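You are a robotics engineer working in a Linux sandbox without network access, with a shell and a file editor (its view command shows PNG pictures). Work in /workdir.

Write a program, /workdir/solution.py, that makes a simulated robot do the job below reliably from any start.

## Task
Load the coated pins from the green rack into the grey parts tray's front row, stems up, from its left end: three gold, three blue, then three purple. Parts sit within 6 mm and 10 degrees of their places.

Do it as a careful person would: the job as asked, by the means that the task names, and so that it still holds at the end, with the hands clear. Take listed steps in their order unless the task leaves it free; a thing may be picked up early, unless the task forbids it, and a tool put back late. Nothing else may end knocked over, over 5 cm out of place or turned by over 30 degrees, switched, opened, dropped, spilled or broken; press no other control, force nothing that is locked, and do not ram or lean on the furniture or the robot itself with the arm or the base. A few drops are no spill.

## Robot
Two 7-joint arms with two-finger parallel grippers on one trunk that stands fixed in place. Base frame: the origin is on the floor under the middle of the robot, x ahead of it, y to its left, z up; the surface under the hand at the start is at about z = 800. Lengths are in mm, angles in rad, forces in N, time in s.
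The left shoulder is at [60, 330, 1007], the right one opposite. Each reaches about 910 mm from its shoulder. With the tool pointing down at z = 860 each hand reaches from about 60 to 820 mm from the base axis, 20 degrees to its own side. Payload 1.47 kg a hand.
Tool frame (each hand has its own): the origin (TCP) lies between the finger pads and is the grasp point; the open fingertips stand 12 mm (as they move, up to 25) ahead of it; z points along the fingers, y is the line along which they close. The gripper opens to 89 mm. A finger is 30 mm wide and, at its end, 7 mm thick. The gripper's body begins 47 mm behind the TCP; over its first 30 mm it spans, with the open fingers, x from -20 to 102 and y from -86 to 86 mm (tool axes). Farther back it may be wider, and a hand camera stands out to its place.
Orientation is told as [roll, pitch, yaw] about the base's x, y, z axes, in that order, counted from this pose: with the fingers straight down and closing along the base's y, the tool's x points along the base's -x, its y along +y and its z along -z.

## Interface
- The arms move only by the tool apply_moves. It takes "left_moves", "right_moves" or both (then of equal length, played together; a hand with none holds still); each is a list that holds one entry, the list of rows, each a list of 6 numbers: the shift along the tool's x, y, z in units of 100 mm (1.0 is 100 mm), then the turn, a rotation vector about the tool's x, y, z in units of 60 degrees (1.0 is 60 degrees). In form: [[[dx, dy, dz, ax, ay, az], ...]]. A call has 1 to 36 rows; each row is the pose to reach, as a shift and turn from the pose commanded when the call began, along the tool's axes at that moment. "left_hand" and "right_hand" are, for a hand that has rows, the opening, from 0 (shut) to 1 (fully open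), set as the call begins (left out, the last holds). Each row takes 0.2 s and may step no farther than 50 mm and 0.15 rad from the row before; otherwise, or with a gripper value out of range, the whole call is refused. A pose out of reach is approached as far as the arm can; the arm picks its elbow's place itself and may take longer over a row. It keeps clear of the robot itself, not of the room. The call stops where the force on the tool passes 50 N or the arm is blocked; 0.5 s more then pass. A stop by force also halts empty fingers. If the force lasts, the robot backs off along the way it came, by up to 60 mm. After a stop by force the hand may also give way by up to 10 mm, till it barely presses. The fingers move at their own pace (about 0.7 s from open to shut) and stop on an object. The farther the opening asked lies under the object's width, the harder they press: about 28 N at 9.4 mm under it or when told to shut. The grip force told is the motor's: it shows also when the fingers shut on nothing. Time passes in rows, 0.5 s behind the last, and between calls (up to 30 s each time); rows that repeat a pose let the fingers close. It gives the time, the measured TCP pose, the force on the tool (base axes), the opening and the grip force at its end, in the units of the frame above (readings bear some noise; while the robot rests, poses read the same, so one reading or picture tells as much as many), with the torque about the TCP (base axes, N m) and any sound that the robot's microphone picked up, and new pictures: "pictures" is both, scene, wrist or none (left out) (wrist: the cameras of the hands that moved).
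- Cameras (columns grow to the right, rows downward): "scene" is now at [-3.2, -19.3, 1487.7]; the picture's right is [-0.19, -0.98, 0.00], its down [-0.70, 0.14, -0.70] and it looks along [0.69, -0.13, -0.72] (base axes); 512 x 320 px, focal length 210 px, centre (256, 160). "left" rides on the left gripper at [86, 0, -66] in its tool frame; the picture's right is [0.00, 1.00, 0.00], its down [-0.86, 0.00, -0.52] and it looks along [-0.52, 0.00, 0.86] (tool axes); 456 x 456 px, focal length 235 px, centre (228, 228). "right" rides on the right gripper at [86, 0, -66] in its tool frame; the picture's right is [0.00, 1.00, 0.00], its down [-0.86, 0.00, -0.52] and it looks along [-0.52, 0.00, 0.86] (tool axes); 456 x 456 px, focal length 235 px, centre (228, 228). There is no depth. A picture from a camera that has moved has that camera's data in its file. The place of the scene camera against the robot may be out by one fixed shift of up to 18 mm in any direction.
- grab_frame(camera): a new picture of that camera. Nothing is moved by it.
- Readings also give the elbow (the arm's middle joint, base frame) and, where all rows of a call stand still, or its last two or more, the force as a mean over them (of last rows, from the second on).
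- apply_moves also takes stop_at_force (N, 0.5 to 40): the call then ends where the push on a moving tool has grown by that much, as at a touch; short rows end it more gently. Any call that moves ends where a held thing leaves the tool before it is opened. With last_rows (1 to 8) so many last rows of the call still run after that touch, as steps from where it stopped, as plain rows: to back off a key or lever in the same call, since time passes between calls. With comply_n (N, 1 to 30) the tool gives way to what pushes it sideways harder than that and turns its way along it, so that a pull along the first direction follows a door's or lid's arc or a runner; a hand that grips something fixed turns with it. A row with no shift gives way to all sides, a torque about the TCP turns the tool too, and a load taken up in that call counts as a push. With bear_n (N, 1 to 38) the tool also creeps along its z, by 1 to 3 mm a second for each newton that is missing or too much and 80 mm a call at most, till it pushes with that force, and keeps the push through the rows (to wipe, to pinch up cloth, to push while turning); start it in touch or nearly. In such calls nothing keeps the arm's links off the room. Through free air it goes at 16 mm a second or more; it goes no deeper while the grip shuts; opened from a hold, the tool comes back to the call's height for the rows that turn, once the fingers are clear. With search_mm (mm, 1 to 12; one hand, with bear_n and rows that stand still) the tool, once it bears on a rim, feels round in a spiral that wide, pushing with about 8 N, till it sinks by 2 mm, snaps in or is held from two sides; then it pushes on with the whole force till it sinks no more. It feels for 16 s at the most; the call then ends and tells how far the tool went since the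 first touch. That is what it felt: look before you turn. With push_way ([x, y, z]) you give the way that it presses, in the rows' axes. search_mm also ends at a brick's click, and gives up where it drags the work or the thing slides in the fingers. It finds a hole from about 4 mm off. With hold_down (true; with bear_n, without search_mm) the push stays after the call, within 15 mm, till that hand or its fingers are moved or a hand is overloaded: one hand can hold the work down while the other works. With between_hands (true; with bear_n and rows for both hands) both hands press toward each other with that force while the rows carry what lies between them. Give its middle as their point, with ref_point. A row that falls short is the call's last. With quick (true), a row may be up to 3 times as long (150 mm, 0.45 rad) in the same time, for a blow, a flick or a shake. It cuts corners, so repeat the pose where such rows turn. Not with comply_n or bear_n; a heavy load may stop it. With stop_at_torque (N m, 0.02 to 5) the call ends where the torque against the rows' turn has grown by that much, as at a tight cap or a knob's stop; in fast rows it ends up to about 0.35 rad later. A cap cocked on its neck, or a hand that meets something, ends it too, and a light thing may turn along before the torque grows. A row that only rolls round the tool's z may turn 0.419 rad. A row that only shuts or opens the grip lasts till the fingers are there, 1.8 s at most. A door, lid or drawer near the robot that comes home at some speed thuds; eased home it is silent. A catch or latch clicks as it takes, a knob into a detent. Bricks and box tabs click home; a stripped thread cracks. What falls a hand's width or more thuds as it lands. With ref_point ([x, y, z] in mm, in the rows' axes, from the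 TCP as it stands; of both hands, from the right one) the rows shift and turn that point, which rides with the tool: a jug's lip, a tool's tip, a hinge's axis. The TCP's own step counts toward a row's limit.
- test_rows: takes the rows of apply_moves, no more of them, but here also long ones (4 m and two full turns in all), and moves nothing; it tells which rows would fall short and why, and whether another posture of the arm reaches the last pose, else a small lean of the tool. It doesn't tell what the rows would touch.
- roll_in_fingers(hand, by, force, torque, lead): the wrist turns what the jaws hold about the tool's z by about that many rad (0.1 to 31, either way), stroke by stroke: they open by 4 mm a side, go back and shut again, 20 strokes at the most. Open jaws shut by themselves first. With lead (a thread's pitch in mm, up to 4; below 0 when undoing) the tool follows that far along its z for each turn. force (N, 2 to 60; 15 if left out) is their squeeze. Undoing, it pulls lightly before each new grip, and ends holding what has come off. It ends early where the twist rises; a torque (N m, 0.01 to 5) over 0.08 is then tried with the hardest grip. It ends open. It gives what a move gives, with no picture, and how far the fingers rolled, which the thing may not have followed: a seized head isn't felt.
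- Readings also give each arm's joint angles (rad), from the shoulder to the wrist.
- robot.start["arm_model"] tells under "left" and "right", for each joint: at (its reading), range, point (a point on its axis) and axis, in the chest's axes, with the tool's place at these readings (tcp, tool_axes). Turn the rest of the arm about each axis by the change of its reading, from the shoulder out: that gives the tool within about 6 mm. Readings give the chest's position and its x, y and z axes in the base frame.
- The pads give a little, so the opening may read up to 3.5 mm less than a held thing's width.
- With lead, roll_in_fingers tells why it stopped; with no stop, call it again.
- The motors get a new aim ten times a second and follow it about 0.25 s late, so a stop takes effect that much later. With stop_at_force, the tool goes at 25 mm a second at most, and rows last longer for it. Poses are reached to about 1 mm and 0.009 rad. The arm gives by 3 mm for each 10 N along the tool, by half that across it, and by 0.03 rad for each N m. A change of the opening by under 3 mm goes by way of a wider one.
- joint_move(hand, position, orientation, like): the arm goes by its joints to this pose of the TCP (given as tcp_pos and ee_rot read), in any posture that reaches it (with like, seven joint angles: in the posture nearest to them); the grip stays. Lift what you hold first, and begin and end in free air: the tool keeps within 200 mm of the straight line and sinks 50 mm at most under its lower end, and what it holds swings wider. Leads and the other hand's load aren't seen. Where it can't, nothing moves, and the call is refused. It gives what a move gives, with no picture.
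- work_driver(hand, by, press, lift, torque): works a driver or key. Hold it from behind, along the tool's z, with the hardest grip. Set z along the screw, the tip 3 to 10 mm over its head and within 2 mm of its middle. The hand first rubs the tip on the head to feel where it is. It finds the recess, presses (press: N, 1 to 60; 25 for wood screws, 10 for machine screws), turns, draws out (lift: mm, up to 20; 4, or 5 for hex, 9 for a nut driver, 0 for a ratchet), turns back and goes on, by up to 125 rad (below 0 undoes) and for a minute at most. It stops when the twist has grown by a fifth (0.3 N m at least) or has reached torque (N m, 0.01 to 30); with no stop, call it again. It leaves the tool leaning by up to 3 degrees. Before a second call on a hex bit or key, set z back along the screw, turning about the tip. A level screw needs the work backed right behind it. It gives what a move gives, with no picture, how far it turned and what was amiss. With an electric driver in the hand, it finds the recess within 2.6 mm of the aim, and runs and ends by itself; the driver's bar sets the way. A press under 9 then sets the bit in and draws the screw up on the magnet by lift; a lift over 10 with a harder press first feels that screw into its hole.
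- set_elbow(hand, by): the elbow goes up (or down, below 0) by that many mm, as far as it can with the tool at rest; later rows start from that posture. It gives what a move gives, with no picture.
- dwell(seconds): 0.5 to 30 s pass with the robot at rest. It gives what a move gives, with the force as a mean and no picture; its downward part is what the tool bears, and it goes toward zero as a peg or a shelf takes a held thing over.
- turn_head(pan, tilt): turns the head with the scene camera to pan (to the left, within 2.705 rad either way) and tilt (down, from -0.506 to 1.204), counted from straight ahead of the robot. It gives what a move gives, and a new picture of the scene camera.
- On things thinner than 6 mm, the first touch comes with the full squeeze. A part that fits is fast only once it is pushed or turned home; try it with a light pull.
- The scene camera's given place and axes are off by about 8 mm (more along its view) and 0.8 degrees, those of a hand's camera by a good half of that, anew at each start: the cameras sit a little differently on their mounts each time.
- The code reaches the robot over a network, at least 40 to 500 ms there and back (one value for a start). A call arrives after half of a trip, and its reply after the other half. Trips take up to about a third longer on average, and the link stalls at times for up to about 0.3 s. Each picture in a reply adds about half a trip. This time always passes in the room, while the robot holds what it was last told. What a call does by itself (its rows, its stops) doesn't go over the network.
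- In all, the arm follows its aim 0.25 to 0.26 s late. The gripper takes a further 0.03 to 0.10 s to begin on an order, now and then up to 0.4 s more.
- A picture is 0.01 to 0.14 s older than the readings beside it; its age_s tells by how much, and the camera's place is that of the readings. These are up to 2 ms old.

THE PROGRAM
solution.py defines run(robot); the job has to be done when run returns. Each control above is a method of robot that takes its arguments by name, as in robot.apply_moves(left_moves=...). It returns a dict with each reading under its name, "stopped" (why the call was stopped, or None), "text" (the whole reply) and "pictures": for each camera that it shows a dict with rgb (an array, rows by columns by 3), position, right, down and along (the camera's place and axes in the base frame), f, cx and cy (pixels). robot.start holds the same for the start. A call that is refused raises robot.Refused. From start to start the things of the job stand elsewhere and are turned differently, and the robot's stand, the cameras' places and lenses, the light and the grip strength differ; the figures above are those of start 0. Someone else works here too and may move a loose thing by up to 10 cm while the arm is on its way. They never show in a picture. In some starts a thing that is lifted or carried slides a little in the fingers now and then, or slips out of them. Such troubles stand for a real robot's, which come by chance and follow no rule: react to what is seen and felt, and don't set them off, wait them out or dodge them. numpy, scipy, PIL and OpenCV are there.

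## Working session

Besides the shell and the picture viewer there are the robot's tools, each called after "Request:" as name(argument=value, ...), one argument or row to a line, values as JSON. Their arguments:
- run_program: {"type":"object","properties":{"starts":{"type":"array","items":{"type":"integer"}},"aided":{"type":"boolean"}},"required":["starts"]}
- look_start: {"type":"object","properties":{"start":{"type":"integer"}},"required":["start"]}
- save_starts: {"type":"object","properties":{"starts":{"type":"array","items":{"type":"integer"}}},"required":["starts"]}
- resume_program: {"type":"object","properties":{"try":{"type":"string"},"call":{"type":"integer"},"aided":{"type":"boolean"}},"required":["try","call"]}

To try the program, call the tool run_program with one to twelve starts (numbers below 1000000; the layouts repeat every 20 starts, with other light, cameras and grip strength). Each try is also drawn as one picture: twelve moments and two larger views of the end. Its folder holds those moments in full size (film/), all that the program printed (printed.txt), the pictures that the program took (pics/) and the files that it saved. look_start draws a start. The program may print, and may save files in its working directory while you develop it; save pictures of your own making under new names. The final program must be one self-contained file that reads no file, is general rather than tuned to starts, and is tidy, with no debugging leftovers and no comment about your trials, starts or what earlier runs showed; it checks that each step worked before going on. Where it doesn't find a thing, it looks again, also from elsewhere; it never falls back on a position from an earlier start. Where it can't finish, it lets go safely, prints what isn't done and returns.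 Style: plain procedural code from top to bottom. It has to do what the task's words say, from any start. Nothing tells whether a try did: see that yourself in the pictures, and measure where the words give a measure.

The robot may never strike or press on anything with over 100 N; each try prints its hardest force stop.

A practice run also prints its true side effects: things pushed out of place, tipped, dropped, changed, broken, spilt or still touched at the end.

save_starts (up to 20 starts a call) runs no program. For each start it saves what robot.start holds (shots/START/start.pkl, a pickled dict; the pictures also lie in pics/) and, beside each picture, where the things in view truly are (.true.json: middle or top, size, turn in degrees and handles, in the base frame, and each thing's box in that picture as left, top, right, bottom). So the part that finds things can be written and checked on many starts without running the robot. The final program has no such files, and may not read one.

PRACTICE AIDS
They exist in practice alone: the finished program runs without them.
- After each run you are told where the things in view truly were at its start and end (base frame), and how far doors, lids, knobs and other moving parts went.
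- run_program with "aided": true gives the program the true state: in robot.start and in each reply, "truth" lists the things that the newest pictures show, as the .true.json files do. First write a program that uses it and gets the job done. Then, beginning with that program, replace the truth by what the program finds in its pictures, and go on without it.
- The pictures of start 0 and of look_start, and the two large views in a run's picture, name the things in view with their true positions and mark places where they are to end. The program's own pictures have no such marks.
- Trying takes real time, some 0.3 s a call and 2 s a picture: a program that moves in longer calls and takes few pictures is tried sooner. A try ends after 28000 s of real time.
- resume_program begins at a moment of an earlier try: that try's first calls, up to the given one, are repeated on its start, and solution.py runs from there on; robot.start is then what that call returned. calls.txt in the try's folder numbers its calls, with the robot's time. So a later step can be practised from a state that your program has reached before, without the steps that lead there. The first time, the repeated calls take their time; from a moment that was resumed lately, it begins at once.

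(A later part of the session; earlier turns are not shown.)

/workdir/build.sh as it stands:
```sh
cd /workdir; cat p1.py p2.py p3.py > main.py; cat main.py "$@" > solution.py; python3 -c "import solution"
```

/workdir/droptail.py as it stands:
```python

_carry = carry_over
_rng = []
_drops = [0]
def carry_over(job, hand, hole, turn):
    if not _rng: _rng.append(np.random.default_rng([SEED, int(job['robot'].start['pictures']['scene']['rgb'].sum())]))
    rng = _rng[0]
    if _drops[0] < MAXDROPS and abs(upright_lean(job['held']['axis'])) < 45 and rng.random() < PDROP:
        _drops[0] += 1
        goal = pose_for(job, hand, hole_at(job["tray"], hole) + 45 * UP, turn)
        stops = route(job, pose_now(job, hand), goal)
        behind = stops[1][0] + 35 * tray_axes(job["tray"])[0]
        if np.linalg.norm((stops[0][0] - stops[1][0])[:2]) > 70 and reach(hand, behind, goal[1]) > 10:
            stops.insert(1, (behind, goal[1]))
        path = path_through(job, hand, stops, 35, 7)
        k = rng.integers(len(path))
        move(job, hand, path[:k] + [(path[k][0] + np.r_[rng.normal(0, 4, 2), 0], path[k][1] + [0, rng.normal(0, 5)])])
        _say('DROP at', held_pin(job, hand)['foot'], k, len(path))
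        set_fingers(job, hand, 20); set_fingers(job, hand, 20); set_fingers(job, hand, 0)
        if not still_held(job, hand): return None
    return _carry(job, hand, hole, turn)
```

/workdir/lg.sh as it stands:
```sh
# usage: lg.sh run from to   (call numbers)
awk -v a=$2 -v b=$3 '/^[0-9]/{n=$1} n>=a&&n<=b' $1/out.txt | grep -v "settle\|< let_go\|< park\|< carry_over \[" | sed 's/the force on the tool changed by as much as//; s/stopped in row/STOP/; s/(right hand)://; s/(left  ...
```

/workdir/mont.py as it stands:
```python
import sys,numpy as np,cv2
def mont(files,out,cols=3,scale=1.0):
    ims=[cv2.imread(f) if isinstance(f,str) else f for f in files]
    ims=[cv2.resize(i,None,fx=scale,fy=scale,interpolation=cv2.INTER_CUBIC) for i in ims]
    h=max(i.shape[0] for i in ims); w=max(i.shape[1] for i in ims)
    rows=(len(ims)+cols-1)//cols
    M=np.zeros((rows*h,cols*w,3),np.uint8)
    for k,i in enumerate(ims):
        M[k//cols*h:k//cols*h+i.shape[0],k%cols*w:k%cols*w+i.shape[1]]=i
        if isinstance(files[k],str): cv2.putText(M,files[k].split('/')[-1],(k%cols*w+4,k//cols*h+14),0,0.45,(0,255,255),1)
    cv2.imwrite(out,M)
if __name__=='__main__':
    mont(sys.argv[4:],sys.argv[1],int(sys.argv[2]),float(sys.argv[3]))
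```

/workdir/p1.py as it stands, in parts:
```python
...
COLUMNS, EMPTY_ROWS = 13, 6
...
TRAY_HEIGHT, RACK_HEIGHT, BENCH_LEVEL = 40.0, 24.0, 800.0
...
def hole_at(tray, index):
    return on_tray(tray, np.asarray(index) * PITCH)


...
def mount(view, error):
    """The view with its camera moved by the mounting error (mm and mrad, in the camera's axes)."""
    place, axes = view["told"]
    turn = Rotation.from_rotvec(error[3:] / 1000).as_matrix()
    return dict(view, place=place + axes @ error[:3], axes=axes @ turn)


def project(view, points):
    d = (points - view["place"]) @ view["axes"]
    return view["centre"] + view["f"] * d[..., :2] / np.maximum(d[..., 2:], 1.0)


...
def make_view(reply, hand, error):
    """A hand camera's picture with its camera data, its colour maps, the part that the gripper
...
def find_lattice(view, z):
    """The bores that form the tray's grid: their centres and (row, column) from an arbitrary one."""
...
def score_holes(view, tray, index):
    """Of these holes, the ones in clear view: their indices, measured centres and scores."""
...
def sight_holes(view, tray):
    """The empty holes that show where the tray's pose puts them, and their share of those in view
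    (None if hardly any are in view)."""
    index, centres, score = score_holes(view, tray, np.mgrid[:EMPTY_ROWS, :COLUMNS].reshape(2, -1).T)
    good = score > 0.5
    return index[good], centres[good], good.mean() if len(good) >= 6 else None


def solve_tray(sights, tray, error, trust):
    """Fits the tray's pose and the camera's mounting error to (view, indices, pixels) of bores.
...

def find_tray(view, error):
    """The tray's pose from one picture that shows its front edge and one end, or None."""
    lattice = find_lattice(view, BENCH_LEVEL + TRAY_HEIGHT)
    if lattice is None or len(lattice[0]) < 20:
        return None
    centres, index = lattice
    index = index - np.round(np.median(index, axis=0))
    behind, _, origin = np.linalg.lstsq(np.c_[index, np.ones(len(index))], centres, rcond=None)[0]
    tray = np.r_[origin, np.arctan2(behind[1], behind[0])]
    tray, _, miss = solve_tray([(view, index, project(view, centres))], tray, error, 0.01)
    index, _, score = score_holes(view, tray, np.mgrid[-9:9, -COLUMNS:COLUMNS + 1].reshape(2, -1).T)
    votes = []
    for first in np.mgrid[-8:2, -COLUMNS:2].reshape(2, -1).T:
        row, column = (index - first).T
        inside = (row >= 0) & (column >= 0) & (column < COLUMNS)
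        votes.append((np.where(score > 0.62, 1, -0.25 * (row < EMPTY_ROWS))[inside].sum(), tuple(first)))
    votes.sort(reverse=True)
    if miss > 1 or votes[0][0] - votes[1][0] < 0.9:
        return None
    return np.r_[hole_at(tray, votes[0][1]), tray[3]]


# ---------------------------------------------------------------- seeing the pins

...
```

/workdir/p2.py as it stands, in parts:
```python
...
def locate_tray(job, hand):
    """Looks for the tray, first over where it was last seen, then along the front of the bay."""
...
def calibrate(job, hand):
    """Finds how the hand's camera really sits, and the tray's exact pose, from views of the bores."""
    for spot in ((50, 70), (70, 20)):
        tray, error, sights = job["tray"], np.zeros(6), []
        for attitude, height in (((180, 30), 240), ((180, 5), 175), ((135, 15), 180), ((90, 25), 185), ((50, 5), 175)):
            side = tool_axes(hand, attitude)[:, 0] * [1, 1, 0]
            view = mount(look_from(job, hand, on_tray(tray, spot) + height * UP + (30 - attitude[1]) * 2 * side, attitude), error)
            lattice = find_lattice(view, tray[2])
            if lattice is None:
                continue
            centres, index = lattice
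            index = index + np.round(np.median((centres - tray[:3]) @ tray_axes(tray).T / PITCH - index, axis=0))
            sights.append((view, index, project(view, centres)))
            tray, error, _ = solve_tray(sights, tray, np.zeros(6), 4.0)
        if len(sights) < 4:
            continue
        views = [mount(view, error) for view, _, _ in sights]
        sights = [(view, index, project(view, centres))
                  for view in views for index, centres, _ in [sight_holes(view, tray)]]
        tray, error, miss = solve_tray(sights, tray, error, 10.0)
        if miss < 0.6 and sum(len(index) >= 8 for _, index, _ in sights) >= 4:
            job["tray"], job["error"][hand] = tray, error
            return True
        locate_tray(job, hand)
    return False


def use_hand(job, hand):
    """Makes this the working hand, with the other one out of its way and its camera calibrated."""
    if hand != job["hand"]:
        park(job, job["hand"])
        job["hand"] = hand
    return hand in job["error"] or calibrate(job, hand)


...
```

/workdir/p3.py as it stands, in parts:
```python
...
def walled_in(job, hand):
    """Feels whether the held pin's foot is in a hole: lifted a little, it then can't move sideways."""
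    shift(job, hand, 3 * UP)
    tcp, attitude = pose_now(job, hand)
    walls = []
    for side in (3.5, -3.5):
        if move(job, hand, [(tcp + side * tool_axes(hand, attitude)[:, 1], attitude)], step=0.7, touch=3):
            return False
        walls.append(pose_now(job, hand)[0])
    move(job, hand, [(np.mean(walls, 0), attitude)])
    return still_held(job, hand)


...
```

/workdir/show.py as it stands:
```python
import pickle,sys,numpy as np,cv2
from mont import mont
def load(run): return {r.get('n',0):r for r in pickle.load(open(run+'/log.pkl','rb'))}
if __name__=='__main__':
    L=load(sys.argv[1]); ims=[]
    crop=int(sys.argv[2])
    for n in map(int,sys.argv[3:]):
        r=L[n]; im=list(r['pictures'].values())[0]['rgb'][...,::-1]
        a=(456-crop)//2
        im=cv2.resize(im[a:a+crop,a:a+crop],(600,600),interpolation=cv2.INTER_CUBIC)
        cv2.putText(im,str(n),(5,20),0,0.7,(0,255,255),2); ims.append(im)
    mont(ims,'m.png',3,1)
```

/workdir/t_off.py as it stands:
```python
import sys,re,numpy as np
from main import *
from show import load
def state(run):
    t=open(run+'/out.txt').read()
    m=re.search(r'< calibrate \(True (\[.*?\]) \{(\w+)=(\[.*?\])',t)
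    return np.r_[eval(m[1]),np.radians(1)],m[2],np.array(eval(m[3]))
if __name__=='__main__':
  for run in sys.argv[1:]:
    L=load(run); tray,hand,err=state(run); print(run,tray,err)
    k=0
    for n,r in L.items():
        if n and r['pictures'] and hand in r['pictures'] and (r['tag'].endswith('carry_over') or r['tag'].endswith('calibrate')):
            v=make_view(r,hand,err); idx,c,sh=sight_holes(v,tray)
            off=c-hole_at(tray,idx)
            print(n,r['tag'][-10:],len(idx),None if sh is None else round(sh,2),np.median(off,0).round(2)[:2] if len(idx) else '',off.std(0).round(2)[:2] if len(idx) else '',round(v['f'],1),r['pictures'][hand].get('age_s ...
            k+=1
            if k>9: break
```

Request:
run_program(
  starts=[24,26,29,9,8,10],
  aided=true,
)

```text
start 24: the program ran to its end; ended at 378 s after 126 calls; force stops 0; side effects: none; picture: runs/017_start24/film.png
truly, at the start (base frame, mm): coated pin middle [612.0, 21.0, 840.0], turned -90.0 degrees; coated pin middle [544.0, 21.0, 840.0], turned -90.0 degrees; coated pin middle [680.0, 21.0, 840.0], turned -90.0 degrees; coated pin middle [578.0, 21.0, 840.0], turned -90.0 degrees; coated pin middle [646.0, 21.0, 840.0], turned -90.0 degrees; coated pin middle [544.0, -13.0, 840.0], turned -90.0 degrees; coated pin middle [578.0, -13.0, 840.0], turned -90.0 degrees; coated pin middle [646.0, -13.0, 840.0], turned -90.0 degrees; coated pin middle [612.0, -13.0, 840.0], turned -90.0 degrees; pin rack middle [615.0, 120.0, 812.0], turned -90.0 degrees; infeed rack middle [612.0, 4.0, 812.0], turned -90.0 degrees; parts tray middle [660.0, -256.0, 820.0], turned -89.0 degrees
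truly, at the end (base frame, mm): coated pin middle [530.0, -162.0, 855.0], turned -8.0 degrees; coated pin middle [530.0, -142.0, 855.0], turned 9.0 degrees; coated pin middle [531.0, -183.0, 855.0], turned 0.0 degrees; coated pin middle [532.0, -223.0, 855.0], turned 0.0 degrees; coated pin middle [532.0, -243.0, 855.0], turned 0.0 degrees; coated pin middle [531.0, -203.0, 855.0], turned 13.0 degrees; coated pin middle [532.0, -264.0, 855.0], turned 0.0 degrees; coated pin middle [533.0, -303.0, 855.0], turned 0.0 degrees; coated pin middle [533.0, -283.0, 855.0], turned 0.0 degrees
All nine pins are seen in their places.

start 26: the program ran to its end; ended at 374 s after 126 calls; force stops 0; side effects: none; picture: runs/017_start26/film.png
truly, at the start (base frame, mm): coated pin middle [662.0, 71.0, 840.0], turned -90.0 degrees; coated pin middle [594.0, 71.0, 840.0], turned -90.0 degrees; coated pin middle [730.0, 71.0, 840.0], turned -90.0 degrees; coated pin middle [628.0, 71.0, 840.0], turned -90.0 degrees; coated pin middle [696.0, 71.0, 840.0], turned -90.0 degrees; coated pin middle [594.0, 37.0, 840.0], turned -90.0 degrees; coated pin middle [628.0, 37.0, 840.0], turned -90.0 degrees; coated pin middle [696.0, 37.0, 840.0], turned -90.0 degrees; coated pin middle [662.0, 37.0, 840.0], turned -90.0 degrees; parts tray middle [710.0, -206.0, 820.0], turned -89.0 degrees
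truly, at the end (base frame, mm): coated pin middle [580.0, -112.0, 855.0], turned 0.0 degrees; coated pin middle [580.0, -92.0, 855.0], turned 0.0 degrees; coated pin middle [581.0, -133.0, 855.0], turned 0.0 degrees; coated pin middle [582.0, -173.0, 855.0], turned 0.0 degrees; coated pin middle [582.0, -194.0, 855.0], turned 0.0 degrees; coated pin middle [581.0, -153.0, 855.0], turned 0.0 degrees; coated pin middle [582.0, -214.0, 855.0], turned 1.0 degrees; coated pin middle [583.0, -253.0, 855.0], turned 1.0 degrees; coated pin middle [583.0, -233.0, 855.0], turned 0.0 degrees
All nine pins are seen in their places.

start 29: the program ran to its end; ended at 367 s after 125 calls; force stops 0; side effects: none; picture: runs/017_start29/film.png
truly, at the start (base frame, mm): coated pin middle [612.0, 171.0, 840.0], turned -90.0 degrees; coated pin middle [544.0, 171.0, 840.0], turned -90.0 degrees; coated pin middle [680.0, 171.0, 840.0], turned -90.0 degrees; coated pin middle [578.0, 171.0, 840.0], turned -90.0 degrees; coated pin middle [646.0, 171.0, 840.0], turned -90.0 degrees; coated pin middle [544.0, 137.0, 840.0], turned -90.0 degrees; coated pin middle [578.0, 137.0, 840.0], turned -90.0 degrees; coated pin middle [646.0, 137.0, 840.0], turned -90.0 degrees; coated pin middle [612.0, 137.0, 840.0], turned -90.0 degrees; parts tray middle [660.0, -106.0, 820.0], turned -89.0 degrees; infeed rack middle [612.0, 154.0, 812.0], turned -90.0 degrees; pin rack middle [615.0, 270.0, 812.0], turned -90.0 degrees; steel pin middle [723.0, -69.0, 855.0], turned 115.0 degrees; steel pin middle [723.0, -90.0, 855.0], turned 152.0 degrees; steel pin middle [723.0, -49.0, 855.0], turned 78.0 degrees; steel pin middle [724.0, -110.0, 855.0], turned -171.0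 degrees
truly, at the end (base frame, mm): coated pin middle [531.0, -12.0, 855.0], turned 180.0 degrees; coated pin middle [530.0, 9.0, 855.0], turned -180.0 degrees; coated pin middle [531.0, -32.0, 855.0], turned 180.0 degrees; coated pin middle [532.0, -72.0, 855.0], turned 180.0 degrees; coated pin middle [532.0, -93.0, 855.0], turned -180.0 degrees; coated pin middle [531.0, -52.0, 855.0], turned 180.0 degrees; coated pin middle [533.0, -113.0, 855.0], turned 180.0 degrees; coated pin middle [533.0, -154.0, 855.0], turned 179.0 degrees; coated pin middle [532.0, -133.0, 855.0], turned 168.0 degrees; pin rack middle [615.0, 270.0, 812.0], turned -90.0 degrees
All nine pins are seen in their places.

start 9: the program ran to its end; ended at 392 s after 130 calls; force stops 0; side effects: none; picture: runs/017_start9/film.png
truly, at the start (base frame, mm): coated pin middle [612.0, 171.0, 840.0], turned -90.0 degrees; coated pin middle [544.0, 171.0, 840.0], turned -90.0 degrees; coated pin middle [680.0, 171.0, 840.0], turned -90.0 degrees; coated pin middle [578.0, 171.0, 840.0], turned -90.0 degrees; coated pin middle [646.0, 171.0, 840.0], turned -90.0 degrees; coated pin middle [544.0, 137.0, 840.0], turned -90.0 degrees; coated pin middle [578.0, 137.0, 840.0], turned -90.0 degrees; coated pin middle [646.0, 137.0, 840.0], turned -90.0 degrees; coated pin middle [612.0, 137.0, 840.0], turned -90.0 degrees; infeed rack middle [612.0, 154.0, 812.0], turned -90.0 degrees; parts tray middle [660.0, -106.0, 820.0], turned -89.0 degrees; pin rack middle [615.0, 270.0, 812.0], turned -90.0 degrees; steel pin middle [723.0, -69.0, 855.0], turned 115.0 degrees; steel pin middle [723.0, -90.0, 855.0], turned 152.0 degrees; steel pin middle [723.0, -49.0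, 855.0], turned 78.0 degrees; steel pin middle [724.0, -110.0, 855.0], turned -171.0 degrees
truly, at the end (base frame, mm): coated pin middle [530.0, -11.0, 855.0], turned 180.0 degrees; coated pin middle [530.0, 8.0, 855.0], turned 171.0 degrees; coated pin middle [531.0, -32.0, 855.0], turned -180.0 degrees; coated pin middle [532.0, -72.0, 855.0], turned -180.0 degrees; coated pin middle [532.0, -92.0, 855.0], turned -180.0 degrees; coated pin middle [531.0, -52.0, 855.0], turned 169.0 degrees; coated pin middle [533.0, -113.0, 855.0], turned -180.0 degrees; coated pin middle [534.0, -154.0, 855.0], turned 180.0 degrees; coated pin middle [533.0, -133.0, 855.0], turned -180.0 degrees; pin rack middle [615.0, 270.0, 812.0], turned -90.0 degrees
All nine pins are seen in their places.

start 8: the program ran to its end; ended at 645 s after 194 calls; force stops 0; side effects: none; picture: runs/017_start8/film.png
truly, at the start (base frame, mm): coated pin middle [612.0, 21.0, 840.0], turned -90.0 degrees; coated pin middle [544.0, 21.0, 840.0], turned -90.0 degrees; coated pin middle [680.0, 21.0, 840.0], turned -90.0 degrees; coated pin middle [578.0, 21.0, 840.0], turned -90.0 degrees; coated pin middle [646.0, 21.0, 840.0], turned -90.0 degrees; coated pin middle [544.0, -13.0, 840.0], turned -90.0 degrees; coated pin middle [578.0, -13.0, 840.0], turned -90.0 degrees; coated pin middle [646.0, -13.0, 840.0], turned -90.0 degrees; coated pin middle [612.0, -13.0, 840.0], turned -90.0 degrees; pin rack middle [615.0, 120.0, 812.0], turned -90.0 degrees; infeed rack middle [612.0, 4.0, 812.0], turned -90.0 degrees; parts tray middle [660.0, -256.0, 820.0], turned -89.0 degrees
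truly, at the end (base frame, mm): coated pin middle [530.0, -163.0, 855.0], turned -101.0 degrees; coated pin middle [530.0, -141.0, 855.0], turned -10.0 degrees; coated pin middle [531.0, -183.0, 855.0], turned 0.0 degrees; coated pin middle [532.0, -222.0, 855.0], turned 12.0 degrees; coated pin middle [532.0, -243.0, 855.0], turned 1.0 degrees; coated pin middle [531.0, -203.0, 855.0], turned 0.0 degrees; coated pin middle [532.0, -263.0, 855.0], turned 12.0 degrees; coated pin middle [533.0, -305.0, 855.0], turned 0.0 degrees; coated pin middle [533.0, -285.0, 855.0], turned 0.0 degrees
All nine pins are seen in their places.

start 10: the program ran to its end; ended at 1411 s after 276 calls; force stops 0; side effects: none; picture: runs/017_start10/film.png
truly, at the start (base frame, mm): coated pin middle [662.0, 71.0, 840.0], turned -90.0 degrees; coated pin middle [594.0, 71.0, 840.0], turned -90.0 degrees; coated pin middle [730.0, 71.0, 840.0], turned -90.0 degrees; coated pin middle [628.0, 71.0, 840.0], turned -90.0 degrees; coated pin middle [696.0, 71.0, 840.0], turned -90.0 degrees; coated pin middle [594.0, 37.0, 840.0], turned -90.0 degrees; coated pin middle [628.0, 37.0, 840.0], turned -90.0 degrees; coated pin middle [696.0, 37.0, 840.0], turned -90.0 degrees; coated pin middle [662.0, 37.0, 840.0], turned -90.0 degrees; parts tray middle [710.0, -206.0, 820.0], turned -89.0 degrees
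truly, at the end (base frame, mm): coated pin middle [581.0, -132.0, 855.0], turned 151.0 degrees; coated pin middle [581.0, -112.0, 855.0], turned 12.0 degrees; coated pin middle [580.0, -92.0, 855.0], turned 0.0 degrees; coated pin middle [582.0, -193.0, 855.0], turned -10.0 degrees; coated pin middle [582.0, -213.0, 855.0], turned -14.0 degrees; coated pin middle [582.0, -174.0, 855.0], turned 0.0 degrees; coated pin middle [583.0, -234.0, 855.0], turned 0.0 degrees; coated pin middle [583.0, -274.0, 855.0], turned 0.0 degrees; coated pin middle [583.0, -253.0, 855.0], turned 0.0 degrees
truly, parts that move: wash gun trigger turns from 0 (shut) to 14 (open) degrees: -0 at the start, -0 to -0 on the way, -0 at the end
Not done, as no further pin could be found and gripped. Still open, counted from the left: place 4 (blue)
```

```bash
cd /workdir && python3 sm.py 017; grep -h "< calibrate" runs/017_*/out.txt; sh lg.sh runs/017_start24 14 38 200
```

```text
017_start8 194 
   31 SLIP [597.0, -28.8, 964.7] g[636.2,44.8,828.9][25.9,96.6,-0.0]0.86 plan(62.08,r,None) lay52 putX52 g[356.4,-85.1,804.5][100.0,0.7,-0.0]0.82 plan(31.32,r,(0 3)) E putX73 nostray w w
017_start9 130 W
017_start10 276 w W E E nostray plan(13.67,r,(0 0)) NOPLAN185 E nostray NOPLAN237 nostray NOPLAN275
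017_start24 126 
017_start26 126 
017_start29 125 
  < calibrate (True [580.8, -112.3, 839.8] {right=[0.9, 5.5, -11.6, 6.1, 5.1, -6.5]}) cpu 1.9
  < calibrate (True [531.3, -141.0, 839.5] {right=[2.9, -1.0, -7.2, -0.1, -1.9, 12.1]}) cpu 1.8
  < calibrate (True [580.4, -91.8, 839.9] {right=[-5.7, -2.8, 3.2, 1.4, 5.3, -5.9]}) cpu 1.8
  < calibrate (True [531.1, 8.4, 839.3] {left=[-3.5, -0.8, -7.9, -1.5, 10.2, -2.3]}) cpu 1.7
  < calibrate (True [530.7, -141.8, 839.5] {right=[-5.3, 4.9, 2.3, -4.0, -4.3, 2.4]}) cpu 1.6
  < calibrate (True [530.8, 8.5, 839.5] {left=[-3.6, -1.2, 1.8, 5.1, 0.2, 5.0]}) cpu 1.7
15 take r t 60.7 [546.4,22.1,907.3] F [0.3,-0.4,0.2] op 19.8 0.1  
16 take r t 64.4 [545.1,21.0,851.9] F [-0.2,-0.2,-0.6] op 19.8 0.1  
17 take r t 65.8 [545.0,20.9,852.0] F [0.9,-0.7,0.0] op 12.1 25.0  
18 take r t 67.7 [545.0,21.0,874.1] F [1.3,-0.1,-0.7] op 12.1 24.8  
  < take (True {colour=gold width=12.0 foot=[-1.0,-0.0,44.2] axis=[0.0,-0.0,-1.0]})
19 seat/carry_over r t 72.3 [532.7,-138.9,930.5] F [-0.6,0.3,0.9] op 12.1 24.3  
20 put/seat r t 75.3 [530.6,-141.3,888.9] F [-0.3,0.5,-1.0] op 12.1 24.4  
21 put/seat r t 79.1 [531.4,-140.7,867.0] F [-1.7,-0.6,9.0] op 12.1 24.2  
22 put/seat r t 80.1 [530.1,-141.3,867.1] F [2.9,1.1,0.1] op 12.1 24.7  
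  < seat True
23 put/let_go r t 81.4 [530.0,-142.3,867.0] F [-0.1,0.5,0.1] op 19.8 0.1  
24 put/let_go r t 83.2 [529.4,-142.4,917.5] F [0.1,0.3,0.4] op 19.8 0.0  
25 put r t 87.3 [408.9,-142.2,931.7] F [0.2,-0.1,-0.3] op 19.8 0.1  
  < put (True 0.74)
  < next_plan {cost=1.4 hand=right place=1 foot=[4.0,0.0,44.0] tcp=[608.2,20.7,852.2] attitude=(180 0) goal={cost=0.0 hole=(0 1) tcp=[531.6,-165.4,866.5] attitude=(90 -0.0)}}
27 take r t 91.5 [607.9,20.7,907.8] F [0.3,0.0,-0.3] op 19.8 0.1  
28 take r t 95.3 [607.4,20.6,851.7] F [0.5,-0.2,0.3] op 19.8 0.0  
29 take r t 96.5 [607.3,20.7,851.9] F [-0.7,0.2,-0.2] op 12.0 25.0  
30 take r t 98.3 [606.6,19.8,874.4] F [-0.5,0.2,-0.9] op 12.0 24.7  
  < take (True {colour=gold width=12.0 foot=[5.1,-0.0,44.0] axis=[-0.0,0.0,-1.0]})
31 seat/carry_over r t 103.0 [530.6,-166.2,927.8] F [0.4,0.2,-0.3] op 12.0 25.6  
32 put/seat r t 105.7 [530.9,-166.9,889.0] F [0.2,-0.1,0.3] op 12.0 25.0  
33 put/seat r t 109.6 [531.5,-166.4,867.0] F [-1.4,-0.5,9.8] op 12.0 25.2  
34 put/seat r t 110.6 [530.5,-167.2,867.7] F [2.2,0.0,-0.7] op 12.0 24.9  
  < seat True
35 put/let_go r t 111.8 [529.6,-167.2,868.0] F [0.1,0.0,0.1] op 19.7 0.1  
36 put/let_go r t 113.7 [529.1,-166.8,918.2] F [-0.6,-0.3,-0.8] op 19.7 0.1  
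37 put r t 117.7 [409.9,-162.1,933.4] F [-0.4,0.1,0.3] op 19.7 0.0  
  < put (True 0.81)
  < next_plan {cost=7.72 hand=right place=2 foot=[-0.5,0.0,46.2] tcp=[674.3,20.4,853.3] attitude=(180 8) goal={cost=0.5 hole=(0 2) tcp=[531.8,-187.6,868.3] attitude=(90 8.0)}}
```

```bash
cd /workdir && sh lg.sh runs/017_start10 1 10 200; grep "locate_tray (" runs/017_start10/out.txt | cut -c1-70; python3 show.py runs/017_start10 456 3 4 5
```

```text
1 park l t 2.4 [300.6,330.2,1120.1] F [-1.1,-0.6,0.0] op 88.5 0.0  
2 park r t 5.1 [297.8,-330.8,1123.0] F [-0.4,-1.1,-0.2] op 88.8 0.1  
3 locate_tray l t 12.7 [448.5,20.8,1030.0] F [0.2,1.4,0.9] op 19.8 0.1  
  < locate_tray (True [582.0,-97.8,845.0] 0.75)
4 park l t 20.4 [299.3,330.2,1121.4] F [-0.4,1.5,0.2] op 19.8 0.0  
5 calibrate r t 28.0 [592.9,-167.5,982.7] F [-0.6,0.2,-0.3] op 20.6 0.1  
6 calibrate r t 30.9 [607.5,-179.2,925.9] F [0.5,0.3,0.5] op 20.6 0.1  
7 calibrate r t 34.3 [609.7,-206.5,929.7] F [-0.7,-0.3,-0.3] op 20.6 0.1  
8 calibrate r t 37.8 [633.3,-220.2,925.4] F [-0.7,0.3,-0.2] op 20.6 0.0  
9 calibrate r t 41.1 [652.5,-203.2,939.8] F [0.2,-0.1,0.7] op 20.6 0.1  
  < calibrate (True [580.8,-112.3,839.8] {right=[0.9,5.5,-11.6,6.1,5.1,-6.5]})
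10 survey_rack r t 47.3 [577.0,-20.5,1010.4] F [0.6,-0.5,0.8] op 20.6 0.1  
  < locate_tray (True [582.0, -97.8, 845.0] 0.75) cpu 0.6
  < locate_tray (True [580.2, -92.1, 839.8] 1.31) cpu 0.6
  < locate_tray (True [580.2, -92.3, 839.8] 1.34) cpu 0.6
  < locate_tray (True [580.0, -92.0, 839.8] 1.37) cpu 0.7Traceback (most recent call last):
  File "/workdir/show.py", line 8, in <module>
    r=L[n]; im=list(r['pictures'].values())[0]['rgb'][...,::-1]
               ~~~~~~~~~~~~~~~~~~~~~~~~~~~~^^^
IndexError: list index out of range
```

View /workdir/m.png

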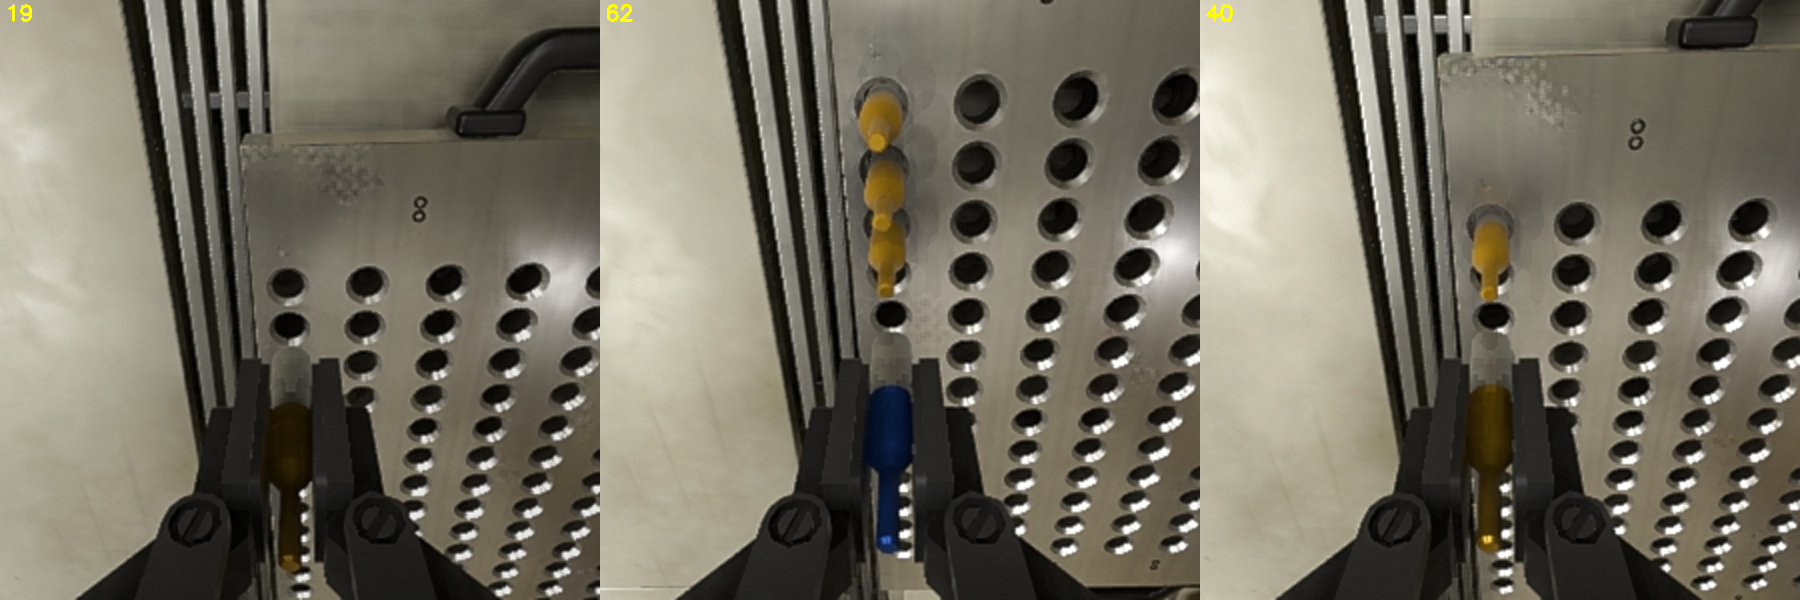

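```bash
cd /workdir && python3 - <<'E'
s=open('p1.py').read()
old=s[s.index("def find_tray"):s.index("# ---------------------------------------------------------------- seeing the pins")]
new='''def at_first_hole(views, tray):
    """Moves a pose that lies on any of the bores to the front row's left one. None if the views leave a doubt."""
    scored = [score_holes(view, tray, np.mgrid[-9:9, -COLUMNS:COLUMNS + 1].reshape(2, -1).T) for view in views]
    index, _, score = (np.concatenate(part) for part in zip(*scored))
    votes = []
    for first in np.mgrid[-8:2, -COLUMNS:2].reshape(2, -1).T:
        row, column = (index - first).T
        inside = (row >= 0) & (column >= 0) & (column < COLUMNS)
        votes.append((np.where(score > 0.62, 1, -0.25 * (row < EMPTY_ROWS))[inside].sum(), tuple(first)))
    votes.sort(reverse=True)
    return np.r_[hole_at(tray, votes[0][1]), tray[3]] if votes[0][0] - votes[1][0] > 0.9 else None


def find_tray(view, error):
    """The tray's pose from one picture that shows its front edge and one end, or None."""
    lattice = find_lattice(view, BENCH_LEVEL + TRAY_HEIGHT)
    if lattice is None or len(lattice[0]) < 20:
        return None
    centres, index = lattice
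    index = index - np.round(np.median(index, axis=0))
    behind, _, origin = np.linalg.lstsq(np.c_[index, np.ones(len(index))], centres, rcond=None)[0]
    tray = np.r_[origin, np.arctan2(behind[1], behind[0])]
    tray, _, miss = solve_tray([(view, index, project(view, centres))], tray, error, 0.01)
    return at_first_hole([view], tray) if miss < 1 else None


'''
s=s.replace(old,new); open('p1.py','w').write(s)
s=open('p2.py').read()
old=s[s.index("        if len(sights) < 4:\n"):s.index("def use_hand")]
new='''        views = [mount(view, error) for view, _, _ in sights]
        tray = at_first_hole(views, tray) if len(views) >= 4 else None
        if tray is not None:
            sights = [(view, index, project(view, centres))
                      for view in views for index, centres, _ in [sight_holes(view, tray)]]
            tray, error, miss = solve_tray(sights, tray, error, 10.0)
            if miss < 0.6 and sum(len(index) >= 8 for _, index, _ in sights) >= 4:
                job["tray"], job["error"][hand] = tray, error
                return True
        locate_tray(job, hand)
    return False


'''
s=s.replace(old,new); open('p2.py','w').write(s)
E
sh build.sh devtail.py; cat > t_cal5.py <<'E'
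import glob,main,numpy as np
from main import *
from show import load
from t_off import state
rng=np.random.default_rng(0)
for run in sorted(glob.glob('runs/01[237]_*')):
    L=load(run); tray,hand,err=state(run)
    cal=[r for n,r in L.items() if n and r['pictures'] and hand in r['pictures'] and r['tag'].endswith('calibrate')][:5]
    loc=[r for n,r in L.items() if n and r['pictures'] and r['tag'].endswith('locate_tray')][0]
    truth=np.array([531.2,-141.6,840])+[(0,0,0),(0,150,0),(50,50,0),(50,150,0)][np.argmin([np.hypot(tray[0]-531-a,tray[1]+141-b) for a,b in ((0,0),(0,150),(50,50),(50,150))])]
    t0=find_tray(make_view(loc,list(loc['pictures'])[0],np.zeros(6)),np.zeros(6))
    it=iter(cal*2); main.look_from=lambda job,h,*a: make_view(next(it),h,np.zeros(6)); main.locate_tray=lambda *a:print('RETRY')
    job=dict(tray=np.r_[truth+[*rng.uniform(-14,14,2),3],0.02],error={})
    ok=calibrate(job,hand)
    print(run[5:],None if t0 is None else (t0[:3]-truth).round(),ok,(job['tray'][:3]-truth).round(1),end=' | ')
E
python3 t_cal5.py; sh lg.sh runs/017_start8 53 100 220 | grep -v "survey\|walled_in r"
```

```text
012_start14 [-0. -2. -5.] True [-0.3  0.2 -0. ] | 012_start15 [-1.  1. -7.] True [-0.4 -0.  -0.3] | 012_start16 [ 2.  7. -5.] True [-0.3  0.2 -0.3] | 012_start17 [ 1. -2.  4.] True [-0.7 -0.2 -0.2] | 012_start18 [-1. -4. -0.] True [-0.6 -0.3 -0.2] | 012_start19 [-2. -0.  8.] True [-0.7 -0.1  0. ] | 012_start4 [ 3.  3. -8.] True [-0.7 -0.3 -0.4] | 012_start5 [-0. -0. -3.] True [-0.8 -0.7 -0.4] | 013_start20 [-1. -1. -2.] True [-0.2  0.2 -1. ] | 013_start21 [-4.  1.  8.] True [-0.6 -0.1 -0.5] | 013_start22 [-1.  5. -6.] True [-0.6 -0.3 -0.4] | 013_start23 [-0. -1. -7.] True [-0.2  0.2 -0.5] | 013_start24 [ 0. -2.  5.] True [-0.1  0.1 -0.9] | 013_start25 [ 1. -2.  2.]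 True [-0.5 -0.3 -0.6] | 013_start26 [-0. -1.  0.] True [-0.5  0.  -0.5] | 013_start27 [-3.  4.  1.] True [ 0.2  0.4 -1.2] | 013_start28 [-5.  4. -4.] True [-0.6 -0.2 -0.8] | 013_start29 [ -0.  -0. -11.] True [-0.1  0.3  0.4] | 013_start30 [-1.  2.  0.] True [-0.4 -0.1 -0.6] | 013_start31 [-1.  0.  1.] True [-0.2 -0.  -0.7] | 017_start10 [ 1. -6.  5.] True [-0.8 -0.4 -0.2] | 017_start24 [-0. -3.  4.] True [ 0.1  0.6 -0.5] | 017_start26 [-0. -1.  1.] True [-0.8 -0.2 -0.1] | 017_start29 [ -0.  -0. -11.] True [-0.1  0.  -0.7] | 017_start8 [ 1. -1.  1.] True [-0.5 -0.2 -0.5] | 017_start9 [-3. -3.  0.] True [-0.4  0.1 -0.5] | 53 locate_tray r t 202.9 [500.4,-211.1,989.6] F [0.3,-0.6,-1.0] op 19.4 0.1  
  < locate_tray (True [530.5,-142.0,839.5] 1.14)
  < search None
  < next_plan {cost=31.32 hand=right place=1 foot=[-34.6,0.0,24.5] tcp=[360.4,-85.0,825.9] attitude=(179.58 -5) goal={cost=23.0 hole=(0 3) tcp=[510.3,-203.0,859.1] attitude=(180 85.0)}}
62 take r t 241.8 [360.2,-85.9,881.6] F [0.4,0.2,0.4] op 19.4 0.0  
63 take r t 246.1 [359.2,-84.5,826.5] F [-0.2,0.1,-0.1] op 19.4 0.1 STOP 14   
64 take r t 247.2 [359.1,-84.5,826.5] F [-0.1,0.5,0.3] op 11.6 27.7  
65 take r t 249.1 [359.7,-84.2,848.3] F [-0.7,-0.3,-0.5] op 11.6 27.8  
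  < take (True {colour=gold width=12.0 foot=[-34.7,0.0,24.5] axis=[1.0,0.0,-0.1]})
66 seat/carry_over r t 254.2 [510.9,-203.5,1068.9] F [0.6,-0.3,-0.7] op 11.6 27.8  
67 ELBOW {hand=right by=82.9} (-0.2 -439.1 1276.3) (510.6 -203.1 1068.2) None
68 seat/carry_over r t 257.3 [510.4,-203.0,920.6] F [-0.4,-0.2,-0.1] op 11.6 28.1  
69 put/seat r t 260.0 [511.1,-202.8,881.8] F [-0.3,-0.5,-1.1] op 11.6 27.5  
70 put/seat r t 261.8 [510.5,-202.6,861.8] F [1.8,-0.4,1.2] op 11.6 28.6  (right hand out of reach,approached as f)
71 put/seat r t 262.8 [510.5,-202.9,861.8] F [1.1,0.3,0.9] op 11.6 27.6  
  < seat True
72 put/let_go r t 263.9 [510.5,-202.9,861.9] F [0.0,-0.3,-0.3] op 19.5 0.2  
73 put/let_go r t 265.7 [509.4,-203.0,911.7] F [-0.3,0.4,0.2] op 19.5 0.1  
  < put (False 0.8)
74 locate_tray r t 269.7 [499.5,-211.8,989.6] F [0.3,0.0,0.4] op 19.5 0.0  
  < locate_tray (True [530.5,-141.9,839.5] 1.19)
  < search None
  < next_plan {cost=1.4 hand=right place=1 foot=[4.0,0.0,44.0] tcp=[527.0,-202.9,866.9] attitude=(180 0) goal={cost=0.0 hole=(0 1) tcp=[530.9,-166.2,866.5] attitude=(90 -0.0)}}
83 take r t 316.9 [527.2,-202.7,923.0] F [-0.5,-0.1,0.7] op 19.5 0.0  
84 take r t 320.6 [527.6,-203.4,866.9] F [0.4,-0.1,0.1] op 19.5 0.0  
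85 take r t 321.8 [527.5,-203.5,866.9] F [0.0,-0.1,0.1] op 11.5 27.8  
86 take r t 323.5 [528.3,-203.6,888.8] F [0.0,-0.4,-0.3] op 11.5 27.8  
  < take (True {colour=gold width=12.0 foot=[3.3,-0.0,44.1] axis=[0.0,-0.0,-1.0]})
87 seat/carry_over r t 327.9 [531.1,-165.2,928.9] F [-1.0,0.1,-0.6] op 11.5 27.9  
88 put/seat r t 330.9 [530.9,-165.1,888.9] F [-0.4,0.1,-0.3] op 11.5 27.8  
89 put/seat r t 334.6 [531.7,-164.8,866.8] F [-0.7,0.3,10.0] op 11.5 28.2  
90 put/seat r t 335.6 [530.4,-166.4,867.7] F [0.1,0.3,-0.9] op 11.5 27.9  
  < seat True
91 put/let_go r t 336.8 [530.4,-166.5,867.7] F [-0.1,0.3,0.2] op 19.4 0.0  
92 put/let_go r t 338.5 [529.2,-167.3,919.0] F [0.1,-1.2,-0.5] op 19.4 0.0  
93 put r t 342.5 [408.8,-163.0,933.0] F [-0.2,-0.4,-0.3] op 19.4 0.1  
  < put (True 0.92)
  < next_plan {cost=7.99 hand=right place=2 foot=[-0.5,0.0,46.2] tcp=[674.3,21.3,852.9] attitude=(180 8) goal={cost=0.61 hole=(0 2) tcp=[531.4,-188.4,868.4] attitude=(90 8.0)}}
95 take r t 346.8 [672.7,21.7,906.8] F [0.0,0.1,-0.2] op 19.4 0.1  
96 take r t 350.5 [672.9,20.5,853.3] F [-0.3,-0.8,0.9] op 19.4 0.1  
97 take r t 351.6 [674.0,20.6,853.7] F [0.1,0.1,1.1] op 12.1 27.7  
98 take r t 353.4 [673.8,20.6,875.5] F [0.1,0.4,-0.2] op 12.1 28.3  
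  < take (True {colour=gold width=12.0 foot=[0.6,-0.0,46.4] axis=[0.1,0.0,-1.0]})
99 seat/carry_over r t 358.0 [531.7,-189.5,931.5] F [0.1,-0.4,-0.1] op 12.1 27.8  
100 put/seat r t 360.9 [532.6,-190.2,891.1] F [-0.2,-0.1,-0.3] op 12.1 27.7  
```

```bash
cd /workdir && n=$(grep -B2 "walled_in False" runs/017_start8/out.txt | head -1 | cut -d' ' -f1); sh lg.sh runs/017_start8 $((n-6)) $((n+16)) 190; sh build.sh devtail.py droptail.py cfg.py; cat cfg.py
```

```text
121 take r t 410.7 [573.1,20.7,851.1] F [0.6,-0.7,0.5] op 12.0 27.6  
122 take r t 412.5 [572.5,20.4,873.1] F [-0.4,-1.0,-0.4] op 12.0 27.7  
  < take (True {colour=blue width=12.0 foot=[4.8,-0.0,43.5] axis=[0.0,0.0,-1.0]})
123 seat/carry_over r t 417.2 [531.9,-227.9,927.3] F [-0.6,-0.6,-0.5] op 12.0 28.1  
124 put/seat r t 420.0 [532.6,-227.5,887.6] F [-0.2,0.3,-0.4] op 12.0 27.7  
125 put/seat r t 423.7 [532.8,-227.5,876.5] F [-0.5,-0.6,9.6] op 12.0 27.9  
126 put/seat r t 424.7 [532.0,-227.8,876.7] F [-0.7,0.6,1.3] op 12.0 27.8  
127 seat/walled_in r t 425.7 [531.4,-228.4,879.8] F [2.5,0.4,-0.1] op 12.0 27.4  
128 seat/walled_in r t 427.6 [533.2,-228.2,879.0] F [-2.3,0.7,0.2] op 12.0 27.9  
  < walled_in False
129 put/seat r t 428.6 [533.3,-228.2,887.2] F [-1.0,0.6,-0.1] op 12.0 27.2  
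130 put/seat r t 429.8 [531.7,-227.4,888.3] F [0.7,0.1,-0.5] op 12.0 27.8  
131 put/seat r t 447.6 [531.6,-227.8,874.1] F [-0.2,-1.6,6.8] op 11.7 27.4  
132 put/seat r t 448.5 [531.1,-227.6,874.2] F [2.5,-2.0,0.2] op 11.7 27.7  
  < seat True
133 put/let_go r t 449.7 [530.1,-226.6,874.1] F [-0.2,-0.9,0.5] op 19.7 0.1  
134 put/let_go r t 451.4 [529.0,-226.6,924.8] F [0.7,-0.2,-0.2] op 19.7 0.1  
135 put r t 455.4 [409.8,-222.6,932.0] F [0.8,0.2,-0.4] op 19.7 0.0  
  < put (True 0.82)
  < next_plan {cost=3.6 hand=right place=5 foot=[-0.5,0.0,46.2] tcp=[639.5,21.4,852.7] attitude=(180 8) goal={cost=0.35 hole=(0 5) tcp=[532.6,-249.4,868.4] attitude=(90 8.0)}}
137 take r t 459.7 [638.4,21.1,906.3] F [0.1,-1.4,-0.4] op 19.7 0.0  
138 take r t 463.3 [639.4,21.7,853.3] F [0.1,-0.1,-0.2] op 19.7 0.0  
139 take r t 464.5 [639.4,21.6,853.4] F [-0.8,0.0,-0.9] op 11.9 28.0  
140 take r t 466.2 [640.3,21.9,875.5] F [0.0,-0.9,-0.1] op 11.9 28.0  
  < take (True {colour=blue width=12.0 foot=[-0.7,0.0,46.5] axis=[0.1,-0.0,-1.0]})
141 seat/carry_over r t 470.8 [532.4,-249.5,931.0] F [0.1,0.6,-0.2] op 11.9 27.9  
142 put/seat r t 473.7 [532.4,-248.0,891.3] F [-0.6,0.2,0.3] op 11.9 27.8  
143 put/seat r t 477.5 [532.5,-248.3,868.2] F [0.5,-0.3,8.8] op 11.9 28.2  
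SEED, MAXDROPS, PDROP = 1, 3, 0.35
```

```bash
cd /workdir && sed -i 's/for side in (3.5, -3.5):/for side in (5, -5):/; s/step=0.7, touch=3)/step=0.8, touch=3)/' p3.py && sh build.sh devtail.py droptail.py cfg.py
```

```text
(no output)
```

Request:
run_program(
  starts=[14,15,16,17],
  aided=true,
)

```text
start 14: the program ran to its end; ended at 2786 s after 712 calls; force stops 0; side effects: none; picture: runs/018_start14/film.png
truly, at the start (base frame, mm): coated pin middle [662.0, 171.0, 840.0], turned -90.0 degrees; coated pin middle [594.0, 171.0, 840.0], turned -90.0 degrees; coated pin middle [730.0, 171.0, 840.0], turned -90.0 degrees; coated pin middle [628.0, 171.0, 840.0], turned -90.0 degrees; coated pin middle [696.0, 171.0, 840.0], turned -90.0 degrees; coated pin middle [594.0, 137.0, 840.0], turned -90.0 degrees; coated pin middle [628.0, 137.0, 840.0], turned -90.0 degrees; coated pin middle [696.0, 137.0, 840.0], turned -90.0 degrees; coated pin middle [662.0, 137.0, 840.0], turned -90.0 degrees; parts tray middle [710.0, -106.0, 820.0], turned -89.0 degrees
truly, at the end (base frame, mm): coated pin middle [581.0, -11.0, 855.0], turned 34.0 degrees; coated pin middle [580.0, 9.0, 855.0], turned -180.0 degrees; coated pin middle [581.0, -32.0, 855.0], turned -180.0 degrees; coated pin middle [582.0, -53.0, 855.0], turned 171.0 degrees; coated pin middle [583.0, -114.0, 855.0], turned 102.0 degrees; coated pin middle [583.0, -93.0, 855.0], turned -169.0 degrees; coated pin middle [628.0, 137.0, 840.0], turned -90.0 degrees; coated pin middle [696.0, 137.0, 840.0], turned -90.0 degrees; coated pin middle [662.0, 137.0, 840.0], turned -90.0 degrees
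Not done, as the attempts were used up. Still open, counted from the left: place 5 (blue), place 7 (purple), place 8 (purple), place 9 (purple)

start 15: the program ran to its end; ended at 684 s after 278 calls; force stops 0; side effects: none; picture: runs/018_start15/film.png
truly, at the start (base frame, mm): coated pin middle [662.0, 71.0, 840.0], turned -90.0 degrees; coated pin middle [594.0, 71.0, 840.0], turned -90.0 degrees; coated pin middle [730.0, 71.0, 840.0], turned -90.0 degrees; coated pin middle [628.0, 71.0, 840.0], turned -90.0 degrees; coated pin middle [696.0, 71.0, 840.0], turned -90.0 degrees; coated pin middle [594.0, 37.0, 840.0], turned -90.0 degrees; coated pin middle [628.0, 37.0, 840.0], turned -90.0 degrees; coated pin middle [696.0, 37.0, 840.0], turned -90.0 degrees; coated pin middle [662.0, 37.0, 840.0], turned -90.0 degrees; pin rack middle [665.0, 170.0, 812.0], turned -90.0 degrees; infeed rack middle [662.0, 54.0, 812.0], turned -90.0 degrees; parts tray middle [710.0, -206.0, 820.0], turned -89.0 degrees
truly, at the end (base frame, mm): coated pin middle [581.0, -153.0, 855.0], turned 11.0 degrees; coated pin middle [580.0, -92.0, 855.0], turned 0.0 degrees; coated pin middle [730.0, 71.0, 840.0], turned -90.0 degrees; coated pin middle [628.0, 71.0, 840.0], turned -90.0 degrees; coated pin middle [696.0, 71.0, 840.0], turned -90.0 degrees; coated pin middle [594.0, 37.0, 840.0], turned -90.0 degrees; coated pin middle [628.0, 37.0, 840.0], turned -90.0 degrees; coated pin middle [696.0, 37.0, 840.0], turned -90.0 degrees; coated pin middle [662.0, 37.0, 840.0], turned -90.0 degrees
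Not done, as no further pin could be found and gripped. Still open, counted from the left: place 2 (gold), place 3 (gold), place 4 (blue), place 5 (blue), place 6 (blue), place 7 (purple), place 8 (purple), place 9 (purple)

start 16: the program ran to its end; ended at 938 s after 184 calls; force stops 0; side effects: none; picture: runs/018_start16/film.png
truly, at the start (base frame, mm): coated pin middle [662.0, 171.0, 840.0], turned -90.0 degrees; coated pin middle [594.0, 171.0, 840.0], turned -90.0 degrees; coated pin middle [730.0, 171.0, 840.0], turned -90.0 degrees; coated pin middle [628.0, 171.0, 840.0], turned -90.0 degrees; coated pin middle [696.0, 171.0, 840.0], turned -90.0 degrees; coated pin middle [594.0, 137.0, 840.0], turned -90.0 degrees; coated pin middle [628.0, 137.0, 840.0], turned -90.0 degrees; coated pin middle [696.0, 137.0, 840.0], turned -90.0 degrees; coated pin middle [662.0, 137.0, 840.0], turned -90.0 degrees; infeed rack middle [662.0, 154.0, 812.0], turned -90.0 degrees; pin rack middle [665.0, 270.0, 812.0], turned -90.0 degrees
truly, at the end (base frame, mm): coated pin middle [617.0, 94.0, 816.0], turned -153.0 degrees; coated pin middle [581.0, 9.0, 855.0], turned -180.0 degrees; coated pin middle [730.0, 171.0, 840.0], turned -90.0 degrees; coated pin middle [628.0, 171.0, 840.0], turned -90.0 degrees; coated pin middle [696.0, 171.0, 840.0], turned -90.0 degrees; coated pin middle [644.0, 9.0, 855.0], turned -90.0 degrees; coated pin middle [582.0, -113.0, 855.0], turned -100.0 degrees; coated pin middle [696.0, 137.0, 840.0], turned -90.0 degrees; coated pin middle [662.0, 136.0, 840.0], turned -91.0 degrees
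Not done, as no further pin could be found and gripped. Still open, counted from the left: place 2 (gold), place 3 (gold), place 4 (blue), place 5 (blue), place 6 (blue), place 8 (purple), place 9 (purple)

start 17: the program ran to its end; ended at 705 s after 127 calls; force stops 0; side effects: none; picture: runs/018_start17/film.png
truly, at the start (base frame, mm): coated pin middle [662.0, 71.0, 840.0], turned -90.0 degrees; coated pin middle [594.0, 71.0, 840.0], turned -90.0 degrees; coated pin middle [730.0, 71.0, 840.0], turned -90.0 degrees; coated pin middle [628.0, 71.0, 840.0], turned -90.0 degrees; coated pin middle [696.0, 71.0, 840.0], turned -90.0 degrees; coated pin middle [594.0, 37.0, 840.0], turned -90.0 degrees; coated pin middle [628.0, 37.0, 840.0], turned -90.0 degrees; coated pin middle [696.0, 37.0, 840.0], turned -90.0 degrees; coated pin middle [662.0, 37.0, 840.0], turned -90.0 degrees; pin rack middle [665.0, 170.0, 812.0], turned -90.0 degrees; infeed rack middle [662.0, 54.0, 812.0], turned -90.0 degrees
truly, at the end (base frame, mm): coated pin middle [610.0, 3.0, 806.0], turned 63.0 degrees; coated pin middle [580.0, -93.0, 855.0], turned -32.0 degrees; coated pin middle [730.0, 71.0, 840.0], turned -90.0 degrees; coated pin middle [628.0, 71.0, 840.0], turned -90.0 degrees; coated pin middle [696.0, 71.0, 840.0], turned -90.0 degrees; coated pin middle [644.0, -91.0, 855.0], turned 1.0 degrees; coated pin middle [645.0, -131.0, 855.0], turned 12.0 degrees; coated pin middle [696.0, 37.0, 840.0], turned -90.0 degrees; coated pin middle [662.0, 37.0, 840.0], turned -90.0 degrees
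Not done, as no further pin could be found and gripped. Still open, counted from the left: place 2 (gold), place 3 (gold), place 4 (blue), place 5 (blue), place 6 (blue), place 7 (purple), place 8 (purple), place 9 (purple)
```

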